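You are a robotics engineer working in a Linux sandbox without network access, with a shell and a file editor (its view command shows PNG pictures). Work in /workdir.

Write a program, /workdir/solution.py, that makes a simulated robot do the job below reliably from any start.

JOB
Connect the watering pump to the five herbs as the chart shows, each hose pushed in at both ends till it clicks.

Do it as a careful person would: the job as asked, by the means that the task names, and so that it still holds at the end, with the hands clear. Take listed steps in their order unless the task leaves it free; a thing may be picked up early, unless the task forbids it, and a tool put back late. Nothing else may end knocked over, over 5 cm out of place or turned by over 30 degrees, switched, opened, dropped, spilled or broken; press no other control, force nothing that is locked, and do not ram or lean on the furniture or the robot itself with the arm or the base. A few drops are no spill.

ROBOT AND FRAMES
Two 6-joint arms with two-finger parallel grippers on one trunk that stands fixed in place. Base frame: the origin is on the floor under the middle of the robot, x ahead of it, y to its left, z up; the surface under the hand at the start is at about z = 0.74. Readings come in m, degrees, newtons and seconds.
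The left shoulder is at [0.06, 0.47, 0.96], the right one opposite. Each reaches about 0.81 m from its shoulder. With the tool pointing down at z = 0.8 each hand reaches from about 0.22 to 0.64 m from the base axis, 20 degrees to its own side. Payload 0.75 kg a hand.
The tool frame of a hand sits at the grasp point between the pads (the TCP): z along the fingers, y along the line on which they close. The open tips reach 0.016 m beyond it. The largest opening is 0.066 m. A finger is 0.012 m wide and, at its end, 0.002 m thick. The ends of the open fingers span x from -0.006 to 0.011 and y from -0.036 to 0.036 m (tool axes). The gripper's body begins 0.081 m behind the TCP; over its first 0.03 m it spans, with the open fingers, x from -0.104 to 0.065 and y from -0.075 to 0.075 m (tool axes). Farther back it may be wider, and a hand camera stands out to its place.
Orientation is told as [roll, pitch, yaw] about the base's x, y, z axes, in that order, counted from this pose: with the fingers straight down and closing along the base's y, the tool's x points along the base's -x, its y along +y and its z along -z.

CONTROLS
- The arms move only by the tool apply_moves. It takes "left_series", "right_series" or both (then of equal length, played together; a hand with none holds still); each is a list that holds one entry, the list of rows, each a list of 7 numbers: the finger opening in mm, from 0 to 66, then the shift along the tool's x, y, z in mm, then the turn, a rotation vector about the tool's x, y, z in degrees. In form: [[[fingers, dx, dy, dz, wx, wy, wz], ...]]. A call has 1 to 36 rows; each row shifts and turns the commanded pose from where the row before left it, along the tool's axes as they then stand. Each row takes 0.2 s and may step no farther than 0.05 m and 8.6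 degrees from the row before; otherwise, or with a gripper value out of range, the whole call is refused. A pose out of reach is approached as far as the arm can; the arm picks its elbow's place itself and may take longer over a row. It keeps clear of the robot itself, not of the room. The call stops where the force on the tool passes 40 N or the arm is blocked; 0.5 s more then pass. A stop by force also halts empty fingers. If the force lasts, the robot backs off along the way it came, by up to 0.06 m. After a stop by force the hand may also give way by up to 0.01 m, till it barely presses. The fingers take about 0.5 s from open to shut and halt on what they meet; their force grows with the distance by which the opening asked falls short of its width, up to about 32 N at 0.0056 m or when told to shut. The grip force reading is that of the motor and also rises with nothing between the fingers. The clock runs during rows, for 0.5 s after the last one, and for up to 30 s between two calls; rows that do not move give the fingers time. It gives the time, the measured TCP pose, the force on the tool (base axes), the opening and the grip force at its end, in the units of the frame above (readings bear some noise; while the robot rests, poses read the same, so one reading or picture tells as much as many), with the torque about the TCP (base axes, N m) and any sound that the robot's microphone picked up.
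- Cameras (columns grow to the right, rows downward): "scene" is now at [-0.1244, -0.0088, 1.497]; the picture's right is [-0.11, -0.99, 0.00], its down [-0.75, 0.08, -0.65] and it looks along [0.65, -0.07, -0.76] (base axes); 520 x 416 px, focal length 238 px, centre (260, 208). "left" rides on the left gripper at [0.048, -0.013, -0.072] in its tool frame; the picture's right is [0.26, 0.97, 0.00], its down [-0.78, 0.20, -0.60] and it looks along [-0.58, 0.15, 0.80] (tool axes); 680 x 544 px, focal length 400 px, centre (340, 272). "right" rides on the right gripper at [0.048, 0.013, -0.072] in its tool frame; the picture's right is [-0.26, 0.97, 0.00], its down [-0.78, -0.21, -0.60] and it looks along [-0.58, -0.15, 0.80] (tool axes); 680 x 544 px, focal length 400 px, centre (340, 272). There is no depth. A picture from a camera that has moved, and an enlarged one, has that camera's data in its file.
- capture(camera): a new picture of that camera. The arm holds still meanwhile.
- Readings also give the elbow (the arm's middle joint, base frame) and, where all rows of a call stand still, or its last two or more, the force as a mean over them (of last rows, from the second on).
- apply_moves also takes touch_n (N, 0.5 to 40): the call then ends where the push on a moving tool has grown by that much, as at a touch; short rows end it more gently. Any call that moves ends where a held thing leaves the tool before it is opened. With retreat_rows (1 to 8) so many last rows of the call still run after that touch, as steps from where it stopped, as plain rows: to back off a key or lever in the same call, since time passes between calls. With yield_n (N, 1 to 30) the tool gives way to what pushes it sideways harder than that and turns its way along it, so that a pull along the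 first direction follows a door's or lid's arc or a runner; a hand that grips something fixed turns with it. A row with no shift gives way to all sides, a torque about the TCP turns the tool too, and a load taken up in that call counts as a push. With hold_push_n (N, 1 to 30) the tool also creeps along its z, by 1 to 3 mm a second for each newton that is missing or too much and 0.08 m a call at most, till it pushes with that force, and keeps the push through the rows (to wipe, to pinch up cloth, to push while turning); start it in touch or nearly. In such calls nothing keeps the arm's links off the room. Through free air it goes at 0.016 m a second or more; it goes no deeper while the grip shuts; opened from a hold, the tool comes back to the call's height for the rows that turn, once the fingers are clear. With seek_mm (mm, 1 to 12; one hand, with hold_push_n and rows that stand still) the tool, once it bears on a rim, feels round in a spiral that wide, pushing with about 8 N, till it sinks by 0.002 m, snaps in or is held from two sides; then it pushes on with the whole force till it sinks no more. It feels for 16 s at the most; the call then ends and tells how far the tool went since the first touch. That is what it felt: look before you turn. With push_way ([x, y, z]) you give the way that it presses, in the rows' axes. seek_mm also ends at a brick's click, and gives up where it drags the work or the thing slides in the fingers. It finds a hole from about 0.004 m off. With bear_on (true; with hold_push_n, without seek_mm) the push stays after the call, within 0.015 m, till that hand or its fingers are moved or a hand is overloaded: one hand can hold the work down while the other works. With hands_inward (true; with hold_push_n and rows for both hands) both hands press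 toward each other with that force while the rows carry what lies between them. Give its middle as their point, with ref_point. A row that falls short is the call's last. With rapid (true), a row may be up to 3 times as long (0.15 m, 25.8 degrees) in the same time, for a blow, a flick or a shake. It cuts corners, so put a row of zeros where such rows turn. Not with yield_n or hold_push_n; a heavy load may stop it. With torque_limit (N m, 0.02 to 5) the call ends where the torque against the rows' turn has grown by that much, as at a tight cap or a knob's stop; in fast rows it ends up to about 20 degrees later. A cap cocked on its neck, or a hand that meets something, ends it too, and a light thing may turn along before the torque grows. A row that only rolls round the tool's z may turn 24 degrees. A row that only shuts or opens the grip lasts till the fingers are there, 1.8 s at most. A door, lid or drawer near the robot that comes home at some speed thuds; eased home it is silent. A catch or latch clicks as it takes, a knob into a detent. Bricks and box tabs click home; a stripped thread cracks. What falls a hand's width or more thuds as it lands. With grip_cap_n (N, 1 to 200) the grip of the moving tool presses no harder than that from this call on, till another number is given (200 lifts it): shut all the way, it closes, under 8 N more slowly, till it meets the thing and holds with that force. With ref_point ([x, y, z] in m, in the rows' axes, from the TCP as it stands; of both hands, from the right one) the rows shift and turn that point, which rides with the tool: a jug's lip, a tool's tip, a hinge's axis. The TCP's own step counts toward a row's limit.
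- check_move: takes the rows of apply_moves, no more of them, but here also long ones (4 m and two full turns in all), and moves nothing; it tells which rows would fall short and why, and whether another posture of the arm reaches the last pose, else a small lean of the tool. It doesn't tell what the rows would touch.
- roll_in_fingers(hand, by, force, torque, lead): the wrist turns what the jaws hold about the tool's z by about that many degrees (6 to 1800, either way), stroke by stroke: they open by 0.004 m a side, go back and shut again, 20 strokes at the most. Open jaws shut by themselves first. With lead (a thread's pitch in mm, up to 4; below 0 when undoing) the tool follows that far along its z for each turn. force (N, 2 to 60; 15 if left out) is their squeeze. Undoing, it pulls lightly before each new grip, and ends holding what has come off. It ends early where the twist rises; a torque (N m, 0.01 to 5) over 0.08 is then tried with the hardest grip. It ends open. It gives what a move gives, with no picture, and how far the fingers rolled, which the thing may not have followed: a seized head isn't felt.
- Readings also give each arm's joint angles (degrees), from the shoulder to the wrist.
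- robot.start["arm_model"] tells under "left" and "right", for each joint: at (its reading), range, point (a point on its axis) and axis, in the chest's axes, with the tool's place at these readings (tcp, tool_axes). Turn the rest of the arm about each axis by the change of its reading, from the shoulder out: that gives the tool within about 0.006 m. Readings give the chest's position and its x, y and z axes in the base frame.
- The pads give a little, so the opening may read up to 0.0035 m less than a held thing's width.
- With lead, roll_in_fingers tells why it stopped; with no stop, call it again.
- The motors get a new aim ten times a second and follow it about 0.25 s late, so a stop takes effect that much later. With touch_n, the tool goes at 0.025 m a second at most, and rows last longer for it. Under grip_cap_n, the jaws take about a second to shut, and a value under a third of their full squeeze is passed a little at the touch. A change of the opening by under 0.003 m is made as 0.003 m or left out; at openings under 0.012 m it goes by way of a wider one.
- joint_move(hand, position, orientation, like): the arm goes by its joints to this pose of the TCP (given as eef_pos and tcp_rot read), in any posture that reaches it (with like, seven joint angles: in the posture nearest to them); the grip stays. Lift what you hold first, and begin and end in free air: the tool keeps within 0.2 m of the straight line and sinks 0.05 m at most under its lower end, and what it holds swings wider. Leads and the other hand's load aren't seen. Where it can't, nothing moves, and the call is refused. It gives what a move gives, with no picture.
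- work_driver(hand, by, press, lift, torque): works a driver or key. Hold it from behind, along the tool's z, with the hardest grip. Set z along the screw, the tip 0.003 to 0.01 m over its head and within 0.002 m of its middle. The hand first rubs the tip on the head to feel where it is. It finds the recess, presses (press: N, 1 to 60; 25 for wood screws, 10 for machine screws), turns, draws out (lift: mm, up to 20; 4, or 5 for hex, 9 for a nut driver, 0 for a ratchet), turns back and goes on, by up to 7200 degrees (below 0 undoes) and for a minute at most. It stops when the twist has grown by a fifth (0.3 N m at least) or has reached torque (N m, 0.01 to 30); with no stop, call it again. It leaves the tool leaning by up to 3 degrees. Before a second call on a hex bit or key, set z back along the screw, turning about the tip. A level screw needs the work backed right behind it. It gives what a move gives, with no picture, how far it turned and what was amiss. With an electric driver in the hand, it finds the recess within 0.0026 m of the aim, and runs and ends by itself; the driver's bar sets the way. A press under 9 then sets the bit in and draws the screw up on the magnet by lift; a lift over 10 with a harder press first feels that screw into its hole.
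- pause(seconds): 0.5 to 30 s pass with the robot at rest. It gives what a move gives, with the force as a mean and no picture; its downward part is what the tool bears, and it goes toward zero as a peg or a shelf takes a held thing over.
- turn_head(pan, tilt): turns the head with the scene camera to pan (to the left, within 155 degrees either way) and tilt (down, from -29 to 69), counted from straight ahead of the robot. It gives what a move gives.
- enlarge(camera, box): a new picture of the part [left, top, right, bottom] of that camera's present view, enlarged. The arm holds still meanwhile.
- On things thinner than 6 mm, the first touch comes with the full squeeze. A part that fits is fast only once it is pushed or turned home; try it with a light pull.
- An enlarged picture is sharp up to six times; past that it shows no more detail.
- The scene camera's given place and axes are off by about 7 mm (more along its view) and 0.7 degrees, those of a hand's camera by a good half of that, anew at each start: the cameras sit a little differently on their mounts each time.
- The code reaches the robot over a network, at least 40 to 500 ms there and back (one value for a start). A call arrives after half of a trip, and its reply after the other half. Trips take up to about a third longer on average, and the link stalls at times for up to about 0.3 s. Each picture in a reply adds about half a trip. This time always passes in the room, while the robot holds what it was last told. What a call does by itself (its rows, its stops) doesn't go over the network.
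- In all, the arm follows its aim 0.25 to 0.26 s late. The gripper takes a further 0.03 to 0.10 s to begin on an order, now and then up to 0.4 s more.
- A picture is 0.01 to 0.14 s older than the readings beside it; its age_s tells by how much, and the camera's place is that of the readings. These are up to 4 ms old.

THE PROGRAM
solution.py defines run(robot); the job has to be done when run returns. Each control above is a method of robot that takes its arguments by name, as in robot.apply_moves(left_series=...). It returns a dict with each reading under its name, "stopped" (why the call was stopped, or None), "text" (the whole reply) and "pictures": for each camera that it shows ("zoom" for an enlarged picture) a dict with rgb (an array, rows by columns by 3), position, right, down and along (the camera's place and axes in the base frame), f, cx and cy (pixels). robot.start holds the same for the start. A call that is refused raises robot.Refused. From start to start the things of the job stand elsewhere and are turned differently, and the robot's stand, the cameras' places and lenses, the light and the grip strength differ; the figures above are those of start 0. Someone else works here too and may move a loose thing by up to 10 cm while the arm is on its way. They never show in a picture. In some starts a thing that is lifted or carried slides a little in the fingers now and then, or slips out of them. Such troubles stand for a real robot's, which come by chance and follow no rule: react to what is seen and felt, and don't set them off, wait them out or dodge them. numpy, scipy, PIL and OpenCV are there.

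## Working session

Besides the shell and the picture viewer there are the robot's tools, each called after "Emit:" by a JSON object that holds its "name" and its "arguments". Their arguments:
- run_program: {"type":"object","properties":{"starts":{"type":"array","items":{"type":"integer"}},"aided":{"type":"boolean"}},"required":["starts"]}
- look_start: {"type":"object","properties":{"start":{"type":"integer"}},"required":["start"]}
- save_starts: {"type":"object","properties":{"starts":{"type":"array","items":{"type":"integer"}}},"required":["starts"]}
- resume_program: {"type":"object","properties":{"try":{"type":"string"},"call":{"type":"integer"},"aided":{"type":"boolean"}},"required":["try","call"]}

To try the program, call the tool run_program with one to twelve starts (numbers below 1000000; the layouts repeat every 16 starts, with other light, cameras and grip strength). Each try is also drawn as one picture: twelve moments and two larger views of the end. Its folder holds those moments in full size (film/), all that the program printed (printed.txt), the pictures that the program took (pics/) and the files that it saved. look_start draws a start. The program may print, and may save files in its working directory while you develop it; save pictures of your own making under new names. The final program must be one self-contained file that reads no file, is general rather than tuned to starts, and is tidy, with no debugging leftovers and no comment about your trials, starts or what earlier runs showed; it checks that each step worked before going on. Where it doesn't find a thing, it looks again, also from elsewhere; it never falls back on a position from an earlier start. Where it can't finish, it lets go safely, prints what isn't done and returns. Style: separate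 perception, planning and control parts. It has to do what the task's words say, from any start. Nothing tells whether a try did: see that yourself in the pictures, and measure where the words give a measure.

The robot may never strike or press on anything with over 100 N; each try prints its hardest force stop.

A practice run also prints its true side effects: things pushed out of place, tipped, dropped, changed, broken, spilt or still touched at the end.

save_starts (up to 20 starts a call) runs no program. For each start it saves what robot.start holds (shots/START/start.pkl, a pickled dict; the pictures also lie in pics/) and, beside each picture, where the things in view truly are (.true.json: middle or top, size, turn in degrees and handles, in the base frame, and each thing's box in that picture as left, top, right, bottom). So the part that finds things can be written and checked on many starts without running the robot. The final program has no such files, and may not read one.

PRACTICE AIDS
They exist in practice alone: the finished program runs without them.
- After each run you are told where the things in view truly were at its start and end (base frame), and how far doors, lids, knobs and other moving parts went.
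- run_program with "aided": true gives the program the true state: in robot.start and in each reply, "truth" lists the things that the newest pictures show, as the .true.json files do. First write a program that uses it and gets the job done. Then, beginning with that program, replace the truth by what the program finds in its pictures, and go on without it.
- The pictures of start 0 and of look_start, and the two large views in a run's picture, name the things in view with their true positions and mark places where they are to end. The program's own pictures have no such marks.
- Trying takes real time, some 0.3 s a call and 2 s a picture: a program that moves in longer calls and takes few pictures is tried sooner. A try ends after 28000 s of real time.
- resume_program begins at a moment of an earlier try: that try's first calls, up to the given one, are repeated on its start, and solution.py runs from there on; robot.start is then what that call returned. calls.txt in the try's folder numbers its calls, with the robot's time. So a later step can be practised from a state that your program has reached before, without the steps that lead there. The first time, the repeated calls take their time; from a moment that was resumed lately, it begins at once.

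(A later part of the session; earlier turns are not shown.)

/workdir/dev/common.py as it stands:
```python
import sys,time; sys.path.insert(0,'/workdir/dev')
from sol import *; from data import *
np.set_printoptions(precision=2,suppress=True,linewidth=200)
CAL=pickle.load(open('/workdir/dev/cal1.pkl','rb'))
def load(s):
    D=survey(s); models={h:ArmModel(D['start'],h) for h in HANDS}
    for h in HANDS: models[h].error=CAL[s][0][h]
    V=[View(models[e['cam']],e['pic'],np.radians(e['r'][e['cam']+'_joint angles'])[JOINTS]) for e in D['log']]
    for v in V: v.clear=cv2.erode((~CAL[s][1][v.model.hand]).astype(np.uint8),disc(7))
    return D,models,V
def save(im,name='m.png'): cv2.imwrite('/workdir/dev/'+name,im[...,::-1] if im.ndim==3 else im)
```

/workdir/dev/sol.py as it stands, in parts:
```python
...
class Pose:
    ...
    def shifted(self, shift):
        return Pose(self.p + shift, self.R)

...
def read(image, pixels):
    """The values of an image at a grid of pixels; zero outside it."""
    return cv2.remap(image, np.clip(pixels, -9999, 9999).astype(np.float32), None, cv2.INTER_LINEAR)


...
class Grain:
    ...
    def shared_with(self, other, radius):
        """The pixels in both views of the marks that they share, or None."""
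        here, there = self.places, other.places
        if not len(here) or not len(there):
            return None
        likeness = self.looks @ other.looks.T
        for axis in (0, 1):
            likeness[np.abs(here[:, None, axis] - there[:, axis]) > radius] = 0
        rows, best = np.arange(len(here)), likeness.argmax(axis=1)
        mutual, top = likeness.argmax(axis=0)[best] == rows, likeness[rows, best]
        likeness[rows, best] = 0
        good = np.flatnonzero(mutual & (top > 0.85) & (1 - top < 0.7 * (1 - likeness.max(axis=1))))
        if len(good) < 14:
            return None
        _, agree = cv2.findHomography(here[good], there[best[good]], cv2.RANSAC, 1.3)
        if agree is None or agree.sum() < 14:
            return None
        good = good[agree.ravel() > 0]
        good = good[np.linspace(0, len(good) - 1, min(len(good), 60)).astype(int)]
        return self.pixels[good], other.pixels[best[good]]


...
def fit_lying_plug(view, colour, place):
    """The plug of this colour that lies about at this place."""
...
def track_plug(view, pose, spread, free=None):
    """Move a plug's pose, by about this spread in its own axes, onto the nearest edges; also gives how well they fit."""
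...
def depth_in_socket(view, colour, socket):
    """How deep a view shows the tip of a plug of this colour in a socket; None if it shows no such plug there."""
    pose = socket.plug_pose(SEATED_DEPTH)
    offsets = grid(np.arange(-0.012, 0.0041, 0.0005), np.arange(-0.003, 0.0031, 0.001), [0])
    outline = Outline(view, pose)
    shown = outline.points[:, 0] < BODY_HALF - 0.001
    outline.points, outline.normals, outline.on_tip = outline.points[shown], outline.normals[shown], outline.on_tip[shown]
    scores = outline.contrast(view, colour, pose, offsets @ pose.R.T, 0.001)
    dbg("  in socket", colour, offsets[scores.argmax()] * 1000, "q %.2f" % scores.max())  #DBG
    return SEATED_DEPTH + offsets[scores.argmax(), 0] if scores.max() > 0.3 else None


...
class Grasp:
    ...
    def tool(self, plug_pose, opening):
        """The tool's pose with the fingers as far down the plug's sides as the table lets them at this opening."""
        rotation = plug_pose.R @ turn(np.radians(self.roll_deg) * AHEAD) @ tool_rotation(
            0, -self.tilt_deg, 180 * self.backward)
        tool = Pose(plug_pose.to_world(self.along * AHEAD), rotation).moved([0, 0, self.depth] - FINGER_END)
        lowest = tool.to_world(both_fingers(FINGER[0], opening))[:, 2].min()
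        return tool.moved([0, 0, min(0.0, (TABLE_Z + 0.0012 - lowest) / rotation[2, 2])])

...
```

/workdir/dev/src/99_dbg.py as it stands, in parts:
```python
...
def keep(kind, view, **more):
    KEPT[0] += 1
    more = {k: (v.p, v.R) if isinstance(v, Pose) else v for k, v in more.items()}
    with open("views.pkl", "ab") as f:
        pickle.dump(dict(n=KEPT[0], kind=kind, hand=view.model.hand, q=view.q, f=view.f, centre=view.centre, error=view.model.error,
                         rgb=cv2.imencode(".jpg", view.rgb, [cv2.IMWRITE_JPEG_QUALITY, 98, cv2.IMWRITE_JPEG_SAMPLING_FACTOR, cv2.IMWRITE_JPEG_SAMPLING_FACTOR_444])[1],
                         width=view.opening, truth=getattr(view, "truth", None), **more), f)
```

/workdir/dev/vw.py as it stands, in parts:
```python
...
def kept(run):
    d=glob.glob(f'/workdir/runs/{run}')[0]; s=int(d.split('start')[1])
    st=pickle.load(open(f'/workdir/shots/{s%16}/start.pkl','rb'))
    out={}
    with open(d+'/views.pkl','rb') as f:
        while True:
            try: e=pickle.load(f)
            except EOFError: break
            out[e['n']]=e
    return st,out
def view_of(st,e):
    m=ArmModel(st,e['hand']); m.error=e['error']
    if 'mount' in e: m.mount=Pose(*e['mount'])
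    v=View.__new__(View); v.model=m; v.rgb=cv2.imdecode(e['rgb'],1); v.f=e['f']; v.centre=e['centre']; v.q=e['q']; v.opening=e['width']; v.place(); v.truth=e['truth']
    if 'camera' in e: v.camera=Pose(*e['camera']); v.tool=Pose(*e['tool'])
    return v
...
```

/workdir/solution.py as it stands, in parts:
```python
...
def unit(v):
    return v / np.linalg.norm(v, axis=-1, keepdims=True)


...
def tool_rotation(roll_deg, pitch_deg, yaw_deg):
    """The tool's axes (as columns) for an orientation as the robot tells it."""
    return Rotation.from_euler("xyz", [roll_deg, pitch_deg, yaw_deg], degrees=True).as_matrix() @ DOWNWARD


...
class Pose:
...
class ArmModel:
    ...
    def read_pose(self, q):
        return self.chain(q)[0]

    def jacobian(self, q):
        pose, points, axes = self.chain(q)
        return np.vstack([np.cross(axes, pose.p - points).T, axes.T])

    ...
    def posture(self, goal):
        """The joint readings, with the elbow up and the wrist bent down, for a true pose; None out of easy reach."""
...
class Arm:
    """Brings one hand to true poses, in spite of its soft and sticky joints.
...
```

```bash
cd /workdir/dev; cat > lg.py <<'EOF'
# compact log: lg.py run [from_line]
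import sys,re,glob
d=glob.glob('/workdir/runs/'+sys.argv[1])[0]
t0=float(sys.argv[2]) if len(sys.argv)>2 else 0; t1=float(sys.argv[3]) if len(sys.argv)>3 else 1e9
cur=[];t=0;last='';checks=0
def out(l):
    if t0<=t<=t1: print(l)
L=open(d+'/out.txt').read().splitlines()
for i,l in enumerate(L):
    l=re.sub(r' +',' ',l.strip()).replace('[ ','[').replace(' ]',']').replace('. ',' ').replace('.]',']')
    k=l.split(' ')[0]
    m=re.search(r' t ([\d.]+)$',l)
    if m and k in('PLAN','DONE'): t=float(m.group(1))
    if k.startswith(('left_','right_')) or k in('likeness','slack','glide','sight','down','pick','relaxed','chest','head'): continue
    if k=='check': checks+=1; continue
    if k=='locate': cur.append('L'); continue
    if k=='held': m=re.match(r'held x (\S+) z (\S+) tilt (\S+) q (\S+).*#(\d+)',l); last='h(%s %s %s q%s #%s)'%m.groups(); continue
    if k=='enter': cur=[c for c in cur if not c.startswith('e[')]+['e'+l[6:l.index(']')+1]]; continue
    if k=='push': cur=[c for c in cur if not c.startswith('p ')]+['p '+l[5:l.index(']')+1]]; continue
    if k=='PLAN':
        m=re.match(r"PLAN (\w+) \[(\S+) (\S+) \S+\] \[(\S+) (\S+) (\S+)\] (.*) t (\S+)",l); g=m.group(7)
        if g!='None': g=re.sub(r"Grasp\(hand='(.)\w+', tilt_deg=(\S+), roll_deg=(\S+), backward=(.)\w+.*",r'\1 \2/\3 \4',g)
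        cur.append('%s t%s %s y%d (%d,%d) %s%s'%('PLAN',m.group(8),m.group(1),float(m.group(3)),float(m.group(4)),float(m.group(5)),g,' checks%d'%checks if checks else '')); checks=0; continue
    if k in('grip','roll','RIM','SOUND','STOP','in'):
        cur.append(l[:60].replace('heard: ','').replace('SOUND ','S').replace('in socket','IS')); continue
    out(' '.join(cur+[last,l[:130]])); cur=[]; last=''
out(' '.join(cur))
EOF
python lg.py 022_start13 600; python lg.py 022_start1 0 1500 | cut -c1-420
```

```text
L PLAN t602.1 blue y-69 (199,-468) None checks8  SETBACK the blue plug cannot be reached
L PLAN t609.9 blue y-69 (200,-468) None checks8  SETBACK the blue plug cannot be reached
L PLAN t617.5 blue y-69 (199,-469) None checks8  SETBACK the blue plug cannot be reached
L PLAN t625.1 blue y-69 (199,-469) None checks8  SETBACK the blue plug cannot be reached
L PLAN t636.2 blue y188 (195,85) l 12/32 F grip 0.0151 x 3.6 z 15.2 tilt 12.0 roll 0 cost 2.1 h(3.9 16.1 11.2 q0.29 #70) laid [280.7 123.6 749.6]
L PLAN t668.7 blue y188 (279,124) l 27/0 F grip 0.0148 x 3.2 z 10.6 tilt 27.0 roll 0 cost 0.0 e[3.4 -0.4 -0.5] S703.8 snap p 20 [11.9 -0.6 -0.8] h(3.0 11.4 27.4 q0.37 #76) DONE blue t 711.2
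IS blue [0.5 0 0] q 1.00 IS black [0.5 -1 0] q 0.71 IS red [0 1 0] q 0.88 IS yellow [-1.5 0 0] q 0.59 IS black [-0.5 0 0] q 0.68 IS green [1.5 0 0] q 0.94 IS red [-0.5 0 0] q 0.72 IS green [1.5 0 0] q 0.76 IS yellow [1 -2 0] q 0.86 L PLAN t727.8 blue y-69 (231,-261) r 27/-18 F grip 0.0158 x 3.9 z 14.2 tilt 27.0 roll 0 cost 0.2 e[3.6 -0.3 -0.2] p 23 [9.1 -0.4 -0.3] STOP time: 769.1 h(4.4 14.6 27.0 q0.24 #94) SETBACK the right arm stopped: stopped in row 3 (right hand): the arm was blocked; the commanded pose is now the measured one
 laid [355 -75.3 748.4]
IS blue [4 0 0] q 0.00 IS blue [4 2 0] q 0.00 IS blue [4 3 0] q 0.00 L PLAN t794.4 blue y-69 (353,-88) r 27/0 F grip 0.0148 x 4.1 z 11.3 tilt 27.0 roll 0 cost 0.2 e[3.9 -0.5 -0.2] S828.3 snap p 23 [13.1 -0.7 -0.4] h(4.4 11.1 29.0 q0.35 #103) DONE blue t 836.5
IS blue [0.5 0 0] q 0.99 IS black [1 -1 0] q 0.70 IS red [0 0 0] q 0.83 IS blue [0.5 0 0] q 0.91 IS yellow [-1 0 0] q 0.55 IS black [0.5 0 0] q 0.66 IS green [1 0 0] q 0.74 IS red [-0.5 0 0] q 0.81 IS green [1 0 0] q 0.86 IS yellow [0.5 -1 0] q 0.75  END 859.0 0

 calibration 0.46 sockets 5 5
 chart {'red': (0, 2), 'blue': (1, 0), 'yellow': (2, 4), 'black': (3, 1), 'green': (4, 3)}
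L PLAN t96.1 black y12 (463,-296) r 27/10 F grip 0.015 x 3.2 z 12.9 tilt 27.0 roll 16 cost 1.7 e[5.6 0.3 0.6] S129.1 snap p 11 [10.3 0.1 0.4] h(4.3 11.7 27.4 q0.53 #9) DONE black t 136.3
L L PLAN t146.0 black y243 (484,363) l 27/-18 F grip 0.0157 x 4.6 z 13.7 tilt 27.0 roll 0 cost 0.0 e[6.1 -0.2 0] S178.6 snap p 16 [12.4 -0 -0.1] h(1.9 15.6 27.7 q0.27 #16) DONE black t 185.4
L PLAN t189.5 yellow y48 (418,350) l 27/0 F grip 0.0147 x 4.0 z 9.3 tilt 27.0 roll -8 cost 0.5 e[3.9 -0.4 -0.1] p 23 [10.6 -0.6 -0.2] S224.6 snap STOP time: 224.6 h(3.9 10.3 26.8 q0.32 #22) SETBACK the left arm stopped: stopped in row 3 (left hand): the arm was blocked; the commanded pose is now the measured one
STOP time: 228.1 STOP time: 231.6 IS yellow [-1.5 1 0] q 0.69 grip 0.0154 x 3.1 z 10.4 tilt 27.0 p 23 [12.1 -0.3 -0.2] STOP time: 250.6 h(2.4 11.0 27.9 q0.25 #26) SETBACK the left arm stopped: stopped in row 3 (left hand): the arm was blocked; the commanded pose is now the measured one
STOP time: 254.2 STOP time: 257.7 STOP time: 258.7  SETBACK the left arm stopped: stopped in row 3 (left hand): the force on the tool passed its limit at 47 N (the readings are from 
STOP time: 262.2 STOP time: 265.7 STOP time: 266.6  SETBACK the left arm stopped: stopped in row 2 (left hand): the force on the tool passed its limit at 47 N (the readings are from 
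STOP time: 270.1 STOP time: 273.6 STOP time: 274.6  SETBACK the left arm stopped: stopped in row 2 (left hand): the force on the tool passed its limit at 50 N (the readings are from 
L L L L L L L PLAN t309.8 yellow y48 (366,-206) r 27/0 F grip 0.0147 x 3.4 z 11.8 tilt 27.0 roll 24 cost 4.0 STOP time: 335.3 h(4.0 10.8 27.1 q0.34 #38) SETBACK the right arm stopped: stopped in row 4 (right hand): the arm was blocked; the commanded pose is now the measured one
 laid [409 5.3 752.7]
L PLAN t360.1 yellow y-347 (425,-24) r 27/0 F grip 0.0147 x 4.4 z 12.3 tilt 27.0 roll -8 cost 1.2 e[5.1 0.2 0] S390.0 snap p 11 [10.8 0.1 -0.1] h(6.0 10.8 28.3 q0.33 #44) DONE yellow t 396.6
L PLAN t401.0 blue y84 (270,-375) r 25/0 F grip 0.0147 x 2.9 z 11.0 tilt 25.0 roll -32 cost inf h(3.6 10.6 25.3 q0.41 #48) laid [329.2 -101.6 748.3]
L PLAN t434.9 blue y84 (318,-117) l 27/0 F grip 0.015 x 4.4 z 11.6 tilt 27.0 roll 0 cost 0.3 e[5.8 -0.2 -0.1] S464.2 snap p 11 [11.5 -0.3 -0.1] h(4.7 10.6 28.7 q0.38 #54) DONE blue t 471.2
L PLAN t476.7 blue y343 (446,6) l 27/0 F grip 0.015 x 5.2 z 11.6 tilt 27.0 roll 8 cost 1.0 STOP time: 493.2 h(6.0 10.5 24.1 q0.34 #58) SETBACK the left arm stopped: stopped in row 13 (left hand): the force on the tool passed its limit at 40 N (the readings are from
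 laid [406.2 217.8 754]
L PLAN t510.7 blue y343 (416,175) l 27/0 F grip 0.0157 x 4.1 z 9.6 tilt 27.0 roll 8 cost 1.1 e[5.5 0.1 0.3] S542.3 snap p 23 [12 0.2 -0] h(4.3 9.3 29.4 q0.28 #64) DONE blue t 549.3
L PLAN t555.2 red y-147 (439,-270) r 27/10 F grip 0.0154 x 3.4 z 13.2 tilt 27.0 roll 0 cost 0.0 e[5.1 0.6 0.4] S591.0 snap p 20 [11.6 0.6 -1.1] h(2.6 12.9 26.6 q0.38 #70) DONE red t 597.8
L PLAN t605.9 red y120 (298,128) l 27/0 F grip 0.0147 x 3.8 z 10.5 tilt 27.0 roll 0 cost 0.1 e[5.5 -0.1 -0.4] S642.2 snap p 16 [11.8 -0.1 -0.4] h(3.7 10.6 27.7 q0.42 #76) DONE red t 649.2
L PLAN t653.7 green y-24 (263,346) l 27/0 F grip 0.0147 x 1.9 z 12.0 tilt 27.0 roll -16 cost 2.0 e[4.7 -0.1 -0.2] S686.2 snap p 16 [11.3 -0.3 -0.3] h(2.5 11.8 27.4 q0.41 #82) DONE green t 692.9
L PLAN t700.8 green y-247 (331,-286) r 27/0 F grip 0.0147 x 3.1 z 10.8 tilt 27.0 roll 0 cost 0.5 e[5 0.6 0.4] S730.8 snap p 16 [10.2 0.5 0.2] h(4.4 9.9 27.3 q0.41 #88) DONE green t 737.8
IS blue [0 0 0] q 0.85 IS black [0.5 -1 0] q 0.61 IS red [0 -1 0] q 0.95 IS blue [0.5 0 0] q 0.93 IS black [2.5 -1 0] q 0.66 IS green [0 1 0] q 0.89 IS red [-0.5 -1 0] q 0.61 IS green [0.5 0 0] q 0.98 IS yellow [-1.5 2 0] q 0.79 IS yellow [-2 1 0] q 0.68 grip 0.0157 x 2.5 z 10.1 tilt 27.0 p 23 [11.8 -0.3 -0.9] STOP time: 775.2 h(1.8 11.4 26.7 q0.27 #106) SETBACK the left arm stopped: stopped in row 3 (left hand): the
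STOP time: 778.8 STOP time: 782.3 L L L L L L L L L L L L L L L L L L L L L L L L L L L L L L L L L L L L L L L L L L L L L L L L L L L L L L L  SETBACK no loose yellow plug is in sight
 laid [280.1 -424.9 749.2]
L L L L L L L L L L L L L L L L L L L L L L L L L L L L L L L L L L L L L L L L L L L L L L L L L L L L L L L L  SETBACK no loose yellow plug is in sight
L L L L L L L L L L L L L L L L L L L L L L L L L L L L L L L L L L L L L L L L L L L L L L L L L L L L L L L L  SETBACK no loose yellow plug is in sight
L L L L L L L L L L L L L L L L L L L L L L L L L L L L L L L L L L L L L L L L L L L L L L L L L L L L L L L L  SETBACK no loose yellow plug is in sight
L L L L L L L L L L L L L L L L L L L L L L L L L L L L L L L L L L L L L L L L L L L L L L L L L L L L L L L L  SETBACK no loose yellow plug is in sight
IS blue [0 0 0] q 0.87 IS black [0 -1 0] q 0.62 IS red [0 -1 0] q 0.88 IS blue [0 1 0] q 0.97 IS black [1 -1 0] q 0.70 IS green [-0.5 1 0] q 0.97 IS red [-1 0 0] q 0.53 IS green [0 0 0] q 0.97 IS yellow [-1.5 2 0] q 0.80 L L L L L L L L L L L L L L L L L L L L L L L L L L L L L L L L L L L L L L L L L L L L L L L L L L L L L L L L  SETBACK no loose yellow plug is in sight
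L L L L L L L L L L L L L L L L L L L L L L L L L L L L L L L L L L L L L L L L L L L L L L L L L L L L L L L L  SETBACK no loose yellow plug is in sight
L L L L L L L L L L L L L L L L L L L L L L L L L L L L L L L L L L L L L L L L L L L L L L L L L L L L L L L L  SETBACK no loose yellow plug is in sight
L L L L L L L L L L L L L L L L L L L L L L L L L L L L L L L L L L L L L L L L L L L L L L L L L L L L L L L L  SETBACK no loose yellow plug is in sight
L L L L L L L L L L L L L L L L L L L L L L L L L L L L L L L L L L L L L L L L L L L L L L L L L L L L L L L L  SETBACK no loose yellow plug is in sight
L L L L L L L L L L L L L L L L L L L L L L L L L L L L L L L L L L L L L L L L L L L L L L L L L L L L L L L L  SETBACK no loose yellow plug is in sight
IS blue [0 0 0] q 0.93 IS black [0 -1 0] q 0.65 IS red [0 0 0] q 0.90 IS blue [0 1 0] q 0.94 IS black [1 -1 0] q 0.72 IS green [-0.5 1 0] q 0.98 IS red [-0.5 0 0] q 0.60 IS green [0 0 0] q 0.98 IS yellow [-1.5 2 0] q 0.80  END 2576.4 1
```

```bash
cd /workdir/runs; grep -n "STOP" 022_start1/out.txt | head -20; awk 'NR>=1' 022_start1/out.txt | grep -n "" | sed -n '/PLAN yellow \[ *5[0-9.]* *48/,+42p' | head -46 | cut -c1-150; grep -n "blocked\|limit" 022_start1/calls.txt | head -20 | cut -c1-220; sed -n 100,104p 022_start1/calls.txt | cut -c1-300
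```

```text
90:STOP time: 224.6
103:STOP time: 228.1
115:STOP time: 231.6
138:STOP time: 250.6
151:STOP time: 254.2
163:STOP time: 257.7
175:STOP time: 258.7
188:STOP time: 262.2
200:STOP time: 265.7
212:STOP time: 266.6
225:STOP time: 270.1
237:STOP time: 273.6
249:STOP time: 274.6
285:STOP time: 335.3
368:STOP time: 493.2
540:STOP time: 775.2
553:STOP time: 778.8
565:STOP time: 782.3
64:PLAN yellow [531.7  48.1 780. ] [418.6 350.  748. ] Grasp(hand='left', tilt_deg=27, roll_deg=0, backward=False, along=0.0, depth=0.0055) t 189.5
65:pick sees [0.4 0.  0. ] yaw 83.5 q 0.90 | truth-est [-1.  3.  0.] tilt 90 #18
66:pick sees [0. 0. 0.] yaw 83.5 q 0.92 | truth-est [-1.  3.  0.] tilt 90 #19
67:down [ 0.3 -0.6 -1.8]
68:grip 0.0147 x 4.0 z 9.3 tilt 27.0
69:held x 3.9 z 10.4 tilt 27.1 q 0.36 w 0.0147 | truth-est [-1.2  3.1  0.9] tilt 91 #20
70:roll -8 cost 0.5
71:  glide [-37.1  -7.3  -2.7]
72:held x 3.7 z 10.6 tilt 26.7 q 0.32 w 0.0147 | truth-est [-1.   1.5  0. ] tilt 90 #21
73:sight [ 0.   0.3 -0.1] fused [-0.1  0.2 -0.1]
74:  glide [-22.1  -6.4   2.9]
75:  glide [-16.7  -1.5   0.4]
76:held x 3.9 z 10.3 tilt 26.8 q 0.32 w 0.0147 | truth-est [-0.6  2.   0.3] tilt 90 #22
77:sight [-0.1  0.2 -0.3] fused [-0.4  0.2 -0.1]
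78:  glide [-11.   -0.2   0.2]
79:  glide [-6.2 -1.  -0.9]
80:  glide [-3.2 -0.4 -0.2]
81:  enter [ 0.9 -0.3  0.3] [-5.6, 7.4, 1.7]
82:  enter [ 2.2 -0.4 -0.3] [-10.7, 8.5, 2.4]
83:  enter [ 3.9 -0.4 -0.1] [-16.1, 10.6, 1.4]
84:  push 5 [ 7.1 -0.6 -0.6] [-21.3, 14.5, 6.4]
85:  push 11 [ 7.7 -0.8 -0.6] [-24.4, 11.7, 5.1]
86:  push 16 [ 8.2 -0.8 -0.5] [-21.4, 6.1, 4.0]
87:  push 20 [ 8.6 -0.8 -0.5] [-26.4, 7.0, 2.4]
88:  push 23 [10.6 -0.6 -0.2] [-21.3, 1.9, -1.2]
89:SOUND 224.6 heard: snap
90:STOP time: 224.6
91:left_eef_pos: [0.5161, 0.0455, 0.791]
92:left_tcp_rot: [-5.9, -27.6, 1.6]
93:left_wrist_force: [-1.6, 3.1, -0.3]
94:left_moment: [-0.08, -0.01, -0.04]
95:left_grip_width: 0.0147
96:left_grasp_force: 33.1
97:left_joint angles: [48.2, 52.5, 0.0, 62.8, -24.2, 44.2, 62.8]
98:left_elbow: [0.2429, 0.2661, 1.0951]
99:right_eef_pos: [0.2953, -0.4191, 1.0202]
100:right_tcp_rot: [0.4, -0.1, 1.2]
101:right_wrist_force: [-0.2, 0
102:SETBACK the left arm stopped: stopped in row 3 (left hand): the arm was blocked; the commanded pose is now the measured one
103:STOP time: 228.1
104:left_eef_pos: [0.5138, 0.0463, 0.7918]
105:left_tcp_rot: [-7.4, -29.6, 2.1]
106:left_wrist_force: [-1.4, 2.5, -4.6]
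269:PLAN yellow [531.7  48.1 780. ] [ 366.4 -206.6  748. ] Grasp(hand='right', tilt_deg=27, roll_deg=0, backward=False, along=0.0, depth=0.0055) t 309
270:pick sees [ 0. -1.  0.] yaw -96.5 q 0.87 | truth-est [-1.4  1.6  0. ] tilt 90 #34
271:pick sees [ 0.  -0.4  0. ] yaw -96.5 q 0.89 | truth-est [-1.4  2.   0. ] tilt 90 #35
100 149.2 s apply_moves
101 149.3 s capture
102 150.9 s apply_moves
103 151.0 s capture
104 152.2 s apply_moves
```

```bash
cd /workdir/runs; grep -n "push 2[036]" 022_start1*/out.txt | cut -c1-120; for t in 335.3 493.2; do grep -B8 -A16 "STOP time: $t" 022_start1/out.txt | cut -c1-170; done
```

```text
022_start1/out.txt:87:  push 20 [ 8.6 -0.8 -0.5] [-26.4, 7.0, 2.4]
022_start1/out.txt:88:  push 23 [10.6 -0.6 -0.2] [-21.3, 1.9, -1.2]
022_start1/out.txt:136:  push 20 [11.2 -0.2 -0.4] [-25.0, 4.0, 1.6]
022_start1/out.txt:137:  push 23 [12.1 -0.3 -0.2] [-28.0, 6.8, -1.3]
022_start1/out.txt:406:  push 20 [10.6  0.1 -0.2] [-22.3, 0.7, -2.6]
022_start1/out.txt:408:  push 23 [12.   0.2 -0. ] [-23.5, 1.0, -4.0]
022_start1/out.txt:436:  push 20 [11.6  0.6 -1.1] [-25.5, -4.8, -1.9]
022_start1/out.txt:538:  push 20 [10.9 -0.5 -0.7] [-15.4, -4.6, -2.9]
022_start1/out.txt:539:  push 23 [11.8 -0.3 -0.9] [-21.7, -0.3, -2.1]
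022_start13/out.txt:69:  push 20 [13.1 -0.3 -0.8] [-21.7, 4.1, -0.3]
022_start13/out.txt:106:  push 20 [12.7 -0.2 -0.3] [-22.6, -3.1, -0.5]
022_start13/out.txt:134:  push 20 [12.5 -0.2 -0.9] [-20.9, -0.3, -1.0]
022_start13/out.txt:189:  push 20 [12.3  0.1 -0.3] [-20.5, -1.9, -1.6]
022_start13/out.txt:244:  push 20 [12.4  1.  -0.3] [-19.0, 0.6, -0.7]
022_start13/out.txt:356:  push 20 [11.9 -0.6 -0.8] [-19.6, 1.7, -2.1]
022_start13/out.txt:392:  push 20 [ 8.9 -0.4 -0.3] [-28.1, -10.0, 3.6]
022_start13/out.txt:393:  push 23 [ 9.1 -0.4 -0.3] [-29.3, -7.5, 2.5]
022_start13/out.txt:435:  push 20 [ 9.  -0.5 -0.6] [-25.7, -6.3, 3.5]
022_start13/out.txt:437:  push 23 [13.1 -0.7 -0.4] [-23.1, -3.6, -0.4]
held x 4.3 z 10.5 tilt 27.2 q 0.33 w 0.0147 | truth-est [ 1.   2.  -0.9] tilt 90 #37
sight None fused [0. 0. 0.]
  glide [-34.1  12.1  -0.4]
  glide [-32.   12.   -2.1]
held x 4.0 z 10.8 tilt 27.1 q 0.34 w 0.0147 | truth-est [-0.3  1.6 -0.8] tilt 90 #38
sight None fused [0. 0. 0.]
  glide [-26.6  13.2  -4.4]
  glide [-24.2  12.9  -4.5]
STOP time: 335.3
left_eef_pos: [0.3014, 0.4253, 1.0222]
left_tcp_rot: [1.6, -1.3, 0.5]
left_wrist_force: [0.7, -0.5, 0.6]
left_moment: [0.03, 0.02, 0.03]
left_grip_width: 0.0661
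left_grasp_force: 0.1
left_joint angles: [11.9, -21.6, 0.0, 119.1, -1.9, 81.7, 12.7]
left_elbow: [0.0062, 0.4812, 1.2608]
right_eef_pos: [0.4787, 0.0592, 0.7834]
right_tcp_rot: [24.6, -24.1, -8.0]
right_wrist_force: [-2.6, -2.2
SETBACK the right arm stopped: stopped in row 4 (right hand): the arm was blocked; the commanded pose is now the measured one
laid [409.    5.3 752.7]
locate yellow [409.    5.3 748. ] [('red', 403, 231, 0.66), ('red', 403, 231, 0.66), ('yel', 425, -24, 0.78)]
PLAN yellow [ 531.7 -347.6  780. ] [425.6 -24.  748. ] Grasp(hand='right', tilt_deg=27, roll_deg=0, backward=False, along=0.0, depth=0.0055) t 360.1
pick sees [ 0.  -0.4  0. ] yaw 4.0 q 0.84 | truth-est [-0.6  2.4  0. ] tilt 90 #40
locate blue [447.6   9.4 748. ] [('red', 392, -354, 0.58), ('red', 396, -341, 0.55), ('red', 336, 42, 0.56), ('red', 333, 44, 0.76), ('blu', 446, 6, 0.71), ('blu', 446, 6
PLAN blue [531.2 343.4 780. ] [446.6   6.  748. ] Grasp(hand='left', tilt_deg=27, roll_deg=0, backward=False, along=0.0, depth=0.0055) t 476.7
pick sees [0.6 0.  0. ] yaw -12.5 q 0.88 | truth-est [-1.2  2.   1. ] tilt 92 #56
pick sees [0.6 0.4 0. ] yaw -11.0 q 0.53 | truth-est [-1.8  1.6  1. ] tilt 92 #57
down [ 0.6 -0.1  0.5]
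grip 0.015 x 5.2 z 11.6 tilt 27.0
held x 6.0 z 10.5 tilt 24.1 q 0.34 w 0.015 | truth-est [0.3 1.2 1.1] tilt 93 #58
roll 8 cost 1.0
STOP time: 493.2
left_eef_pos: [0.4423, 0.2005, 0.8548]
left_tcp_rot: [4.6, -29.4, -16.4]
left_wrist_force: [0.1, -4.4, -1.5]
left_moment: [-0.26, -0.18, 0.09]
left_grip_width: 0.0147
left_grasp_force: 33.0
left_joint angles: [42.1, 19.3, 0.0, 111.3, -35.6, 29.1, 55.2]
left_elbow: [0.175, 0.3658, 1.223]
right_eef_pos: [0.2896, -0.4206, 1.0177]
right_tcp_rot: [1.1, 1.0, 1.2]
right_wrist_force: [1.2, 0.2
SETBACK the left arm stopped: stopped in row 13 (left hand): the force on the tool passed its limit at 40 N (the readings are from after the stop); the commanded pose is 
laid [406.2 217.8 754. ]
locate blue [406.2 217.8 748. ] [('blu', 416, 175, 0.85), ('gre', 264, 346, 0.65)]
PLAN blue [531.2 343.4 780. ] [416.4 175.4 748. ] Grasp(hand='left', tilt_deg=27, roll_deg=0, backward=False, along=0.0, depth=0.0055) t 510.7
pick sees [1.  1.4 0. ] yaw 53.5 q 0.81 | truth-est [-1.4  1.2  1. ] tilt 87 #60
```

```bash
cd /workdir/dev; python vw.py 022_start1 3 0.75 55 56 57 58 59 60
```

```text
(no output)
```

View /workdir/dev/m.png

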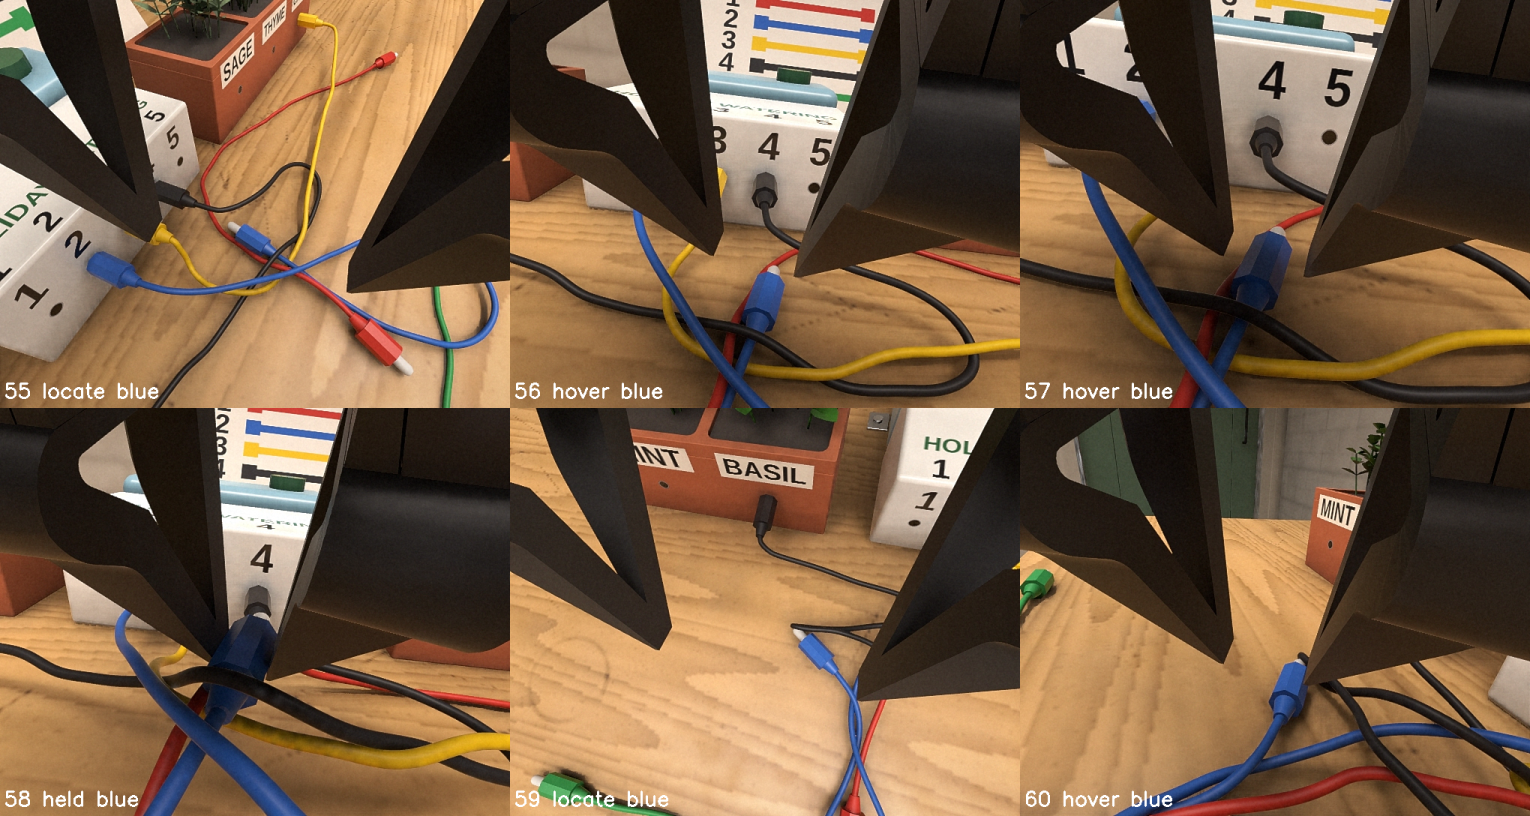

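```bash
cd /workdir/dev; grep -n " 22[0-9]\.[0-9] s" ../runs/022_start1/calls.txt; cat > t26.py <<'EOF'
from common import *
D,models,V=load(1); m=models['left']
K=Arm.STIFFNESS
for q in ([48.2,52.5,62.8,-24.2,44.2,62.8],):
    q=np.radians(q); J=m.jacobian(q); p=m.read_pose(q)
    for F in (23,26):
        f=np.array([F,0,0.]); d=J@((J.T@np.r_[f,np.cross([0.015,0,-0.011],f)])/K)
        print(F,d[:3]*1000,np.degrees(d[3:]),np.degrees((J.T@np.r_[f,0,0,0])/K), unit(d[:3])@p.R)
for y,x in ((0.3,0.47),(0.5,0.47),(0.0,0.47),(-0.1,0.47),(0.3,0.52)):
    q=m.posture(Pose(np.array([x,y,0.79]),tool_rotation(0,-27,0)))
    if q is None: print(y,None); continue
    J=m.jacobian(q); f=np.array([26,0,0.]); d=J@((J.T@np.r_[f,0,0,0])/K); print(x,y,d[:3]*1000,np.degrees(d[3:]))
EOF
python t26.py; grep -rn "hold_push" ../runs/01*/solution.py | cut -c1-220 | head -5
```

```text
163:163 221.0 s apply_moves
164:164 222.1 s apply_moves
165:165 223.3 s apply_moves
166:166 224.6 s apply_moves
167:167 225.7 s apply_moves
168:168 226.9 s apply_moves
169:169 228.1 s apply_moves
170:170 229.3 s apply_moves
23 [62.34 49.06 18.11] [-0.87 -2.94  5.83] [-6.99 -0.69 -1.24 -1.74 -0.64  0.  ] [-0.8   0.59  0.11]
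26 [70.47 55.46 20.48] [-0.98 -3.32  6.59] [-7.91 -0.78 -1.41 -1.97 -0.72  0.  ] [-0.8   0.59  0.11]
0.47 0.3 [29.94 11.61 20.11] [-1.65 -3.52  2.28]
0.5 None
0.47 0.0 [83.01 57.82 16.6 ] [-0.59 -3.04  7.73]
-0.1 None
0.52 0.3 [30.74 15.29 22.64] [-1.63 -3.95  2.19]
../runs/012_start0/solution.py:549:    a.play([],rest=5,hold_push_n=15,seek_mm=3,push_way=way.tolist()); show(a,'seek'); p,t=tplug(b,'black',s); print('    ',p*1000,t['yaw'],t['tilt']); tplug(a,'black',s)
../runs/013_start0/solution.py:552:        a.play([],rest=3,hold_push_n=15,seek_mm=5,push_way=way.tolist()); st(' seek')
../runs/013_start0/solution.py:560:    a.play([],rest=3,hold_push_n=15,seek_mm=5,push_way=way.tolist()); st(' seek')
```

```bash
cd /workdir/dev; cat > ../solution.py <<'EOF'
import numpy as np
from scipy.spatial.transform import Rotation
def run(robot):
    f=open('out.txt','w')
    r=robot.start
    def R(r): return Rotation.from_euler('xyz',r['left_tcp_rot'],degrees=True).as_matrix()@np.diag([-1,1,-1.])
    def show(tag,r): print(tag,r['time'],r['left_eef_pos'],r['left_tcp_rot'],r['left_wrist_force'],r['left_joint angles'],r['stopped'],[l for l in r['text'].splitlines() if not l.startswith(('left_','right_','time','chest','head '))][:4],file=f,flush=True)
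    show('start',r)
    Rc=Rotation.from_euler('xyz',[-0.9,-2.9,5.8],degrees=True).as_matrix()@R(r)
    def step(d,n=3,**k):
        v=(np.array(d)/n)@Rc
        return robot.apply_moves(left_series=[[[0,*map(float,v),0,0,0]]*n],**k)
    tot=0
    for i in range(4):
        r=step([3,0,0]); tot+=3; show('x%d'%tot,r)
        if r['stopped']: return
    r=step([-tot,0,0]); show('back',r)
    way=(np.array([1,0,0.])@Rc).tolist()
    r=step([0,0,0],10,hold_push_n=30,push_way=way); show('hold30',r)
    if r['stopped']: return
    r=step([0,0,0],5); show('rest',r)
    r=step([0,0,0],15,yield_n=1); show('yield',r)
    r=step([0,0,0],5); show('rest',r)
    r=robot.apply_moves(left_series=[[[23,0,0,0,0,0,0]]*5]); show('open',r)
EOF
```

```text
(no output)
```

Emit:
{"name": "resume_program", "arguments": {"try": "022_start1", "call": 165, "aided": true}}

```text
start 1: the program ran to its end; ended at 226 s after 2 calls; force stops 1, the hardest at 40 N; side effects: hose yellow a is still touched; picture: runs/023_start1/film.png
truly, at the start (base frame, m): red hose middle [0.396, -0.034, 0.744]; red plug middle [0.394, 0.244, 0.748], turned -88.0 degrees; red plug middle [0.398, -0.313, 0.748], turned 37.0 degrees; blue hose middle [0.281, -0.124, 0.745]; blue plug middle [0.395, 0.116, 0.753], turned 72.0 degrees; blue plug middle [0.251, -0.396, 0.748], turned 38.0 degrees; yellow hose middle [0.385, 0.077, 0.743]; yellow plug middle [0.418, 0.353, 0.748], turned 18.0 degrees; yellow plug middle [0.352, -0.2, 0.748], turned 15.0 degrees; black hose middle [0.458, -0.017, 0.743]; black plug middle [0.455, 0.262, 0.748], turned 19.0 degrees; black plug middle [0.462, -0.295, 0.748], turned 17.0 degrees; green hose middle [0.285, 0.072, 0.743]; green plug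 middle [0.262, 0.349, 0.748], turned 47.0 degrees; green plug middle [0.307, -0.206, 0.748], turned 38.0 degrees
truly, at the end (base frame, m): red hose middle [0.401, -0.04, 0.744]; red plug middle [0.395, 0.236, 0.749], turned -125.0 degrees; red plug middle [0.398, -0.318, 0.748], turned 1.0 degrees; blue hose middle [0.28, -0.124, 0.745]; blue plug middle [0.392, 0.117, 0.752], turned 145.0 degrees; yellow hose middle [0.402, 0.024, 0.75]; yellow plug middle [0.518, 0.05, 0.78], turned -98.0 degrees; yellow plug middle [0.365, -0.206, 0.748], turned -7.0 degrees; black hose middle [0.399, 0.089, 0.76]; black plug middle [0.518, 0.245, 0.78], turned -90.0 degrees; green hose middle [0.285, 0.072, 0.743]; green plug middle [0.262, 0.349, 0.748], turned 5.0 degrees; green plug middle [0.307, -0.206, 0.748], turned 5.0 degrees; watering chart middle [0.852, -0.073, 0.873], turned -88.0 degrees
```

```bash
cd /workdir/runs; cut -c1-400 023*/out.txt
```

```text
start 223.3 [0.5143, 0.045, 0.7911] [-5.9, -27.4, 1.8] [-22.0, 1.1, -0.2] [48.3, 52.4, 0.0, 62.9, -24.0, 44.4, 62.9] None ["left joints allow a turn about the tool's z of: [230.0, -110.0]"]
x3 224.4 [0.5164, 0.0451, 0.7909] [-5.9, -27.6, 1.8] [-33.2, 10.0, 0.9] [48.2, 52.6, 0.0, 62.6, -24.1, 44.4, 62.9] None ["left joints allow a turn about the tool's z of: [230.0, -110.0]", 'heard: snap']
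x6 225.8 [0.5167, 0.0456, 0.791] [-5.1, -27.2, 1.5] [-1.7, 2.1, 1.5] [48.2, 53.0, 0.0, 61.5, -23.8, 45.8, 62.2] stopped in row 3 (left hand): the force on the tool passed its limit at 40 N (the readings are from after the stop); the commanded pose is now the measured one ["left joints allow a turn about the tool's z of: [230.0, -110.0]", 'stops so far: 1, the hardest at 40 N', 'stopped in row 3 (l
```

```bash
cd /workdir/dev; python - <<'EOF'
p='src/99_dbg.py'; s=open(p).read()
s=s.replace("width=view.opening,","camera=(view.camera.p, view.camera.R), tool=(view.tool.p, view.tool.R), width=view.opening,")
open(p,'w').write(s)
EOF
cat > t27.py <<'EOF'
from vw import *
def measure(view,colour,place):
    level=fit_lying_plug(view,colour,place)
    ray=(level.pose.p-view.camera.p); ray=ray/ray[2]
    fits=[]
    for h in (0,0.004,0.008):
        pose=level.pose.shifted(ray*h)
        pose,q=track_plug(view,pose,np.array([0.002,0.002,0.002,0.3,0.08,0.05]),view.clear)
        fits.append((q,pose))
    return level,fits
for run in sys.argv[1:]:
    st,K=kept(run)
    for n,e in K.items():
        if e['kind']!='hover' or e['plug'][0][2]>0.77: continue
        v=view_of(st,e); level,fits=measure(v,e['colour'],e['plug'][0])
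        T=min([t for t in e['truth'] if t['name']==e['colour']+' plug'],key=lambda t:np.linalg.norm(t['centre']-level.pose.p),default=None)
        if T is None: continue
        q,p=max(fits,key=lambda f:f[0])
        print(n,e['colour'][:3],'true z %.0f tilt %s'%(T['centre'][2]*1000,T['tilt']),'| z %.1f pitch %.1f q %.2f'%(p.p[2]*1000,np.degrees(np.arcsin(p.R[2,0])),q),[('%.1f %.2f'%(p.p[2]*1000,q)) for q,p in fits],'%.2f'%level.quality)
EOF
python t27.py 022_start1 022_start13 | awk 'NR%2==1 || $5>748'
```

```text
5 bla true z 748 tilt 90 | z 747.1 pitch 0.6 q 0.50 ['747.1 0.50', '750.0 0.43', '753.3 0.35'] 0.64
12 bla true z 748 tilt 90 | z 746.9 pitch 0.3 q 0.43 ['746.9 0.43', '749.7 0.40', '753.4 0.35'] 0.60
18 yel true z 748 tilt 90 | z 747.1 pitch 0.4 q 0.28 ['747.1 0.28', '750.3 0.26', '753.6 0.22'] 0.90
34 yel true z 748 tilt 90 | z 747.3 pitch 0.4 q 0.32 ['747.3 0.32', '750.1 0.30', '753.7 0.28'] 0.87
40 yel true z 748 tilt 90 | z 747.2 pitch -0.6 q 0.29 ['747.2 0.29', '750.3 0.27', '754.0 0.26'] 0.84
46 blu true z 748 tilt 90 | z 747.5 pitch 0.7 q 0.35 ['747.5 0.35', '750.0 0.34', '753.1 0.29'] 0.95
50 blu true z 749 tilt 89 | z 747.2 pitch -0.7 q 0.33 ['747.2 0.33', '749.9 0.32', '753.3 0.31'] 0.97
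51 blu true z 749 tilt 89 | z 749.1 pitch -1.5 q 0.34 ['747.5 0.34', '749.1 0.34', '751.7 0.26'] 0.77
56 blu true z 749 tilt 92 | z 748.0 pitch 3.4 q 0.30 ['748.0 0.30', '750.4 0.28', '753.5 0.25'] 0.88
57 blu true z 749 tilt 92 | z 748.0 pitch 3.1 q 0.32 ['748.0 0.32', '748.9 0.31', '752.3 0.24'] 0.53
60 blu true z 749 tilt 87 | z 748.2 pitch -1.8 q 0.29 ['748.2 0.29', '750.7 0.26', '754.5 0.22'] 0.82
61 blu true z 749 tilt 87 | z 748.8 pitch -2.4 q 0.34 ['748.8 0.34', '749.6 0.32', '751.3 0.27'] 0.93
66 red true z 748 tilt 92 | z 747.5 pitch 2.7 q 0.46 ['747.5 0.46', '749.8 0.41', '753.1 0.32'] 0.89
72 red true z 748 tilt 90 | z 746.9 pitch 0.5 q 0.40 ['746.9 0.40', '749.7 0.36', '753.5 0.30'] 0.95
78 gre true z 748 tilt 90 | z 747.1 pitch 0.4 q 0.36 ['747.1 0.36', '749.6 0.34', '754.1 0.26'] 0.92
84 gre true z 748 tilt 90 | z 747.4 pitch 0.5 q 0.38 ['747.4 0.38', '750.3 0.34', '753.5 0.30'] 0.94
3 bla true z 748 tilt 90 | z 746.8 pitch 1.0 q 0.45 ['746.8 0.45', '749.7 0.42', '753.8 0.34'] 0.67
9 bla true z 748 tilt 90 | z 754.7 pitch 1.6 q 0.38 ['749.1 0.33', '752.1 0.35', '754.7 0.38'] 0.63
13 bla true z 749 tilt 89 | z 747.5 pitch 0.1 q 0.48 ['747.5 0.48', '750.1 0.44', '753.8 0.37'] 0.77
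14 bla true z 749 tilt 89 | z 748.0 pitch -0.5 q 0.44 ['748.0 0.44', '748.8 0.43', '751.2 0.26'] 0.76
19 gre true z 748 tilt 90 | z 747.1 pitch 0.1 q 0.35 ['747.1 0.35', '750.1 0.31', '753.7 0.24'] 0.96
23 gre true z 748 tilt 90 | z 747.5 pitch -0.1 q 0.20 ['747.5 0.20', '751.1 0.17', '755.8 0.15'] 0.60
29 gre true z 748 tilt 90 | z 747.3 pitch 0.4 q 0.36 ['747.3 0.36', '750.0 0.33', '753.8 0.27'] 0.78
35 red true z 748 tilt 90 | z 747.3 pitch 0.2 q 0.38 ['747.3 0.38', '750.0 0.34', '754.0 0.28'] 0.95
41 red true z 748 tilt 90 | z 747.8 pitch 0.7 q 0.38 ['747.8 0.38', '750.7 0.32', '754.5 0.29'] 0.89
47 yel true z 748 tilt 90 | z 748.2 pitch 2.3 q 0.29 ['748.2 0.29', '751.3 0.28', '754.6 0.29'] 0.87
53 yel true z 748 tilt 90 | z 747.0 pitch 0.8 q 0.29 ['747.0 0.29', '750.0 0.29', '753.4 0.26'] 0.83
59 blu true z 748 tilt 90 | z 748.4 pitch 1.2 q 0.32 ['748.4 0.32', '751.0 0.30', '754.4 0.28'] 0.75
68 blu true z 748 tilt 90 | z 751.8 pitch 0.5 q 0.34 ['748.5 0.33', '751.8 0.34', '754.6 0.31'] 0.82
72 blu true z 748 tilt 90 | z 747.3 pitch 0.3 q 0.33 ['747.3 0.33', '750.1 0.29', '753.6 0.22'] 0.96
90 blu true z 748 tilt 90 | z 747.3 pitch 0.6 q 0.36 ['747.3 0.36', '750.0 0.31', '753.8 0.28'] 0.69
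99 blu true z 748 tilt 88 | z 747.1 pitch -1.0 q 0.29 ['747.1 0.29', '749.9 0.29', '753.3 0.26'] 0.96
```

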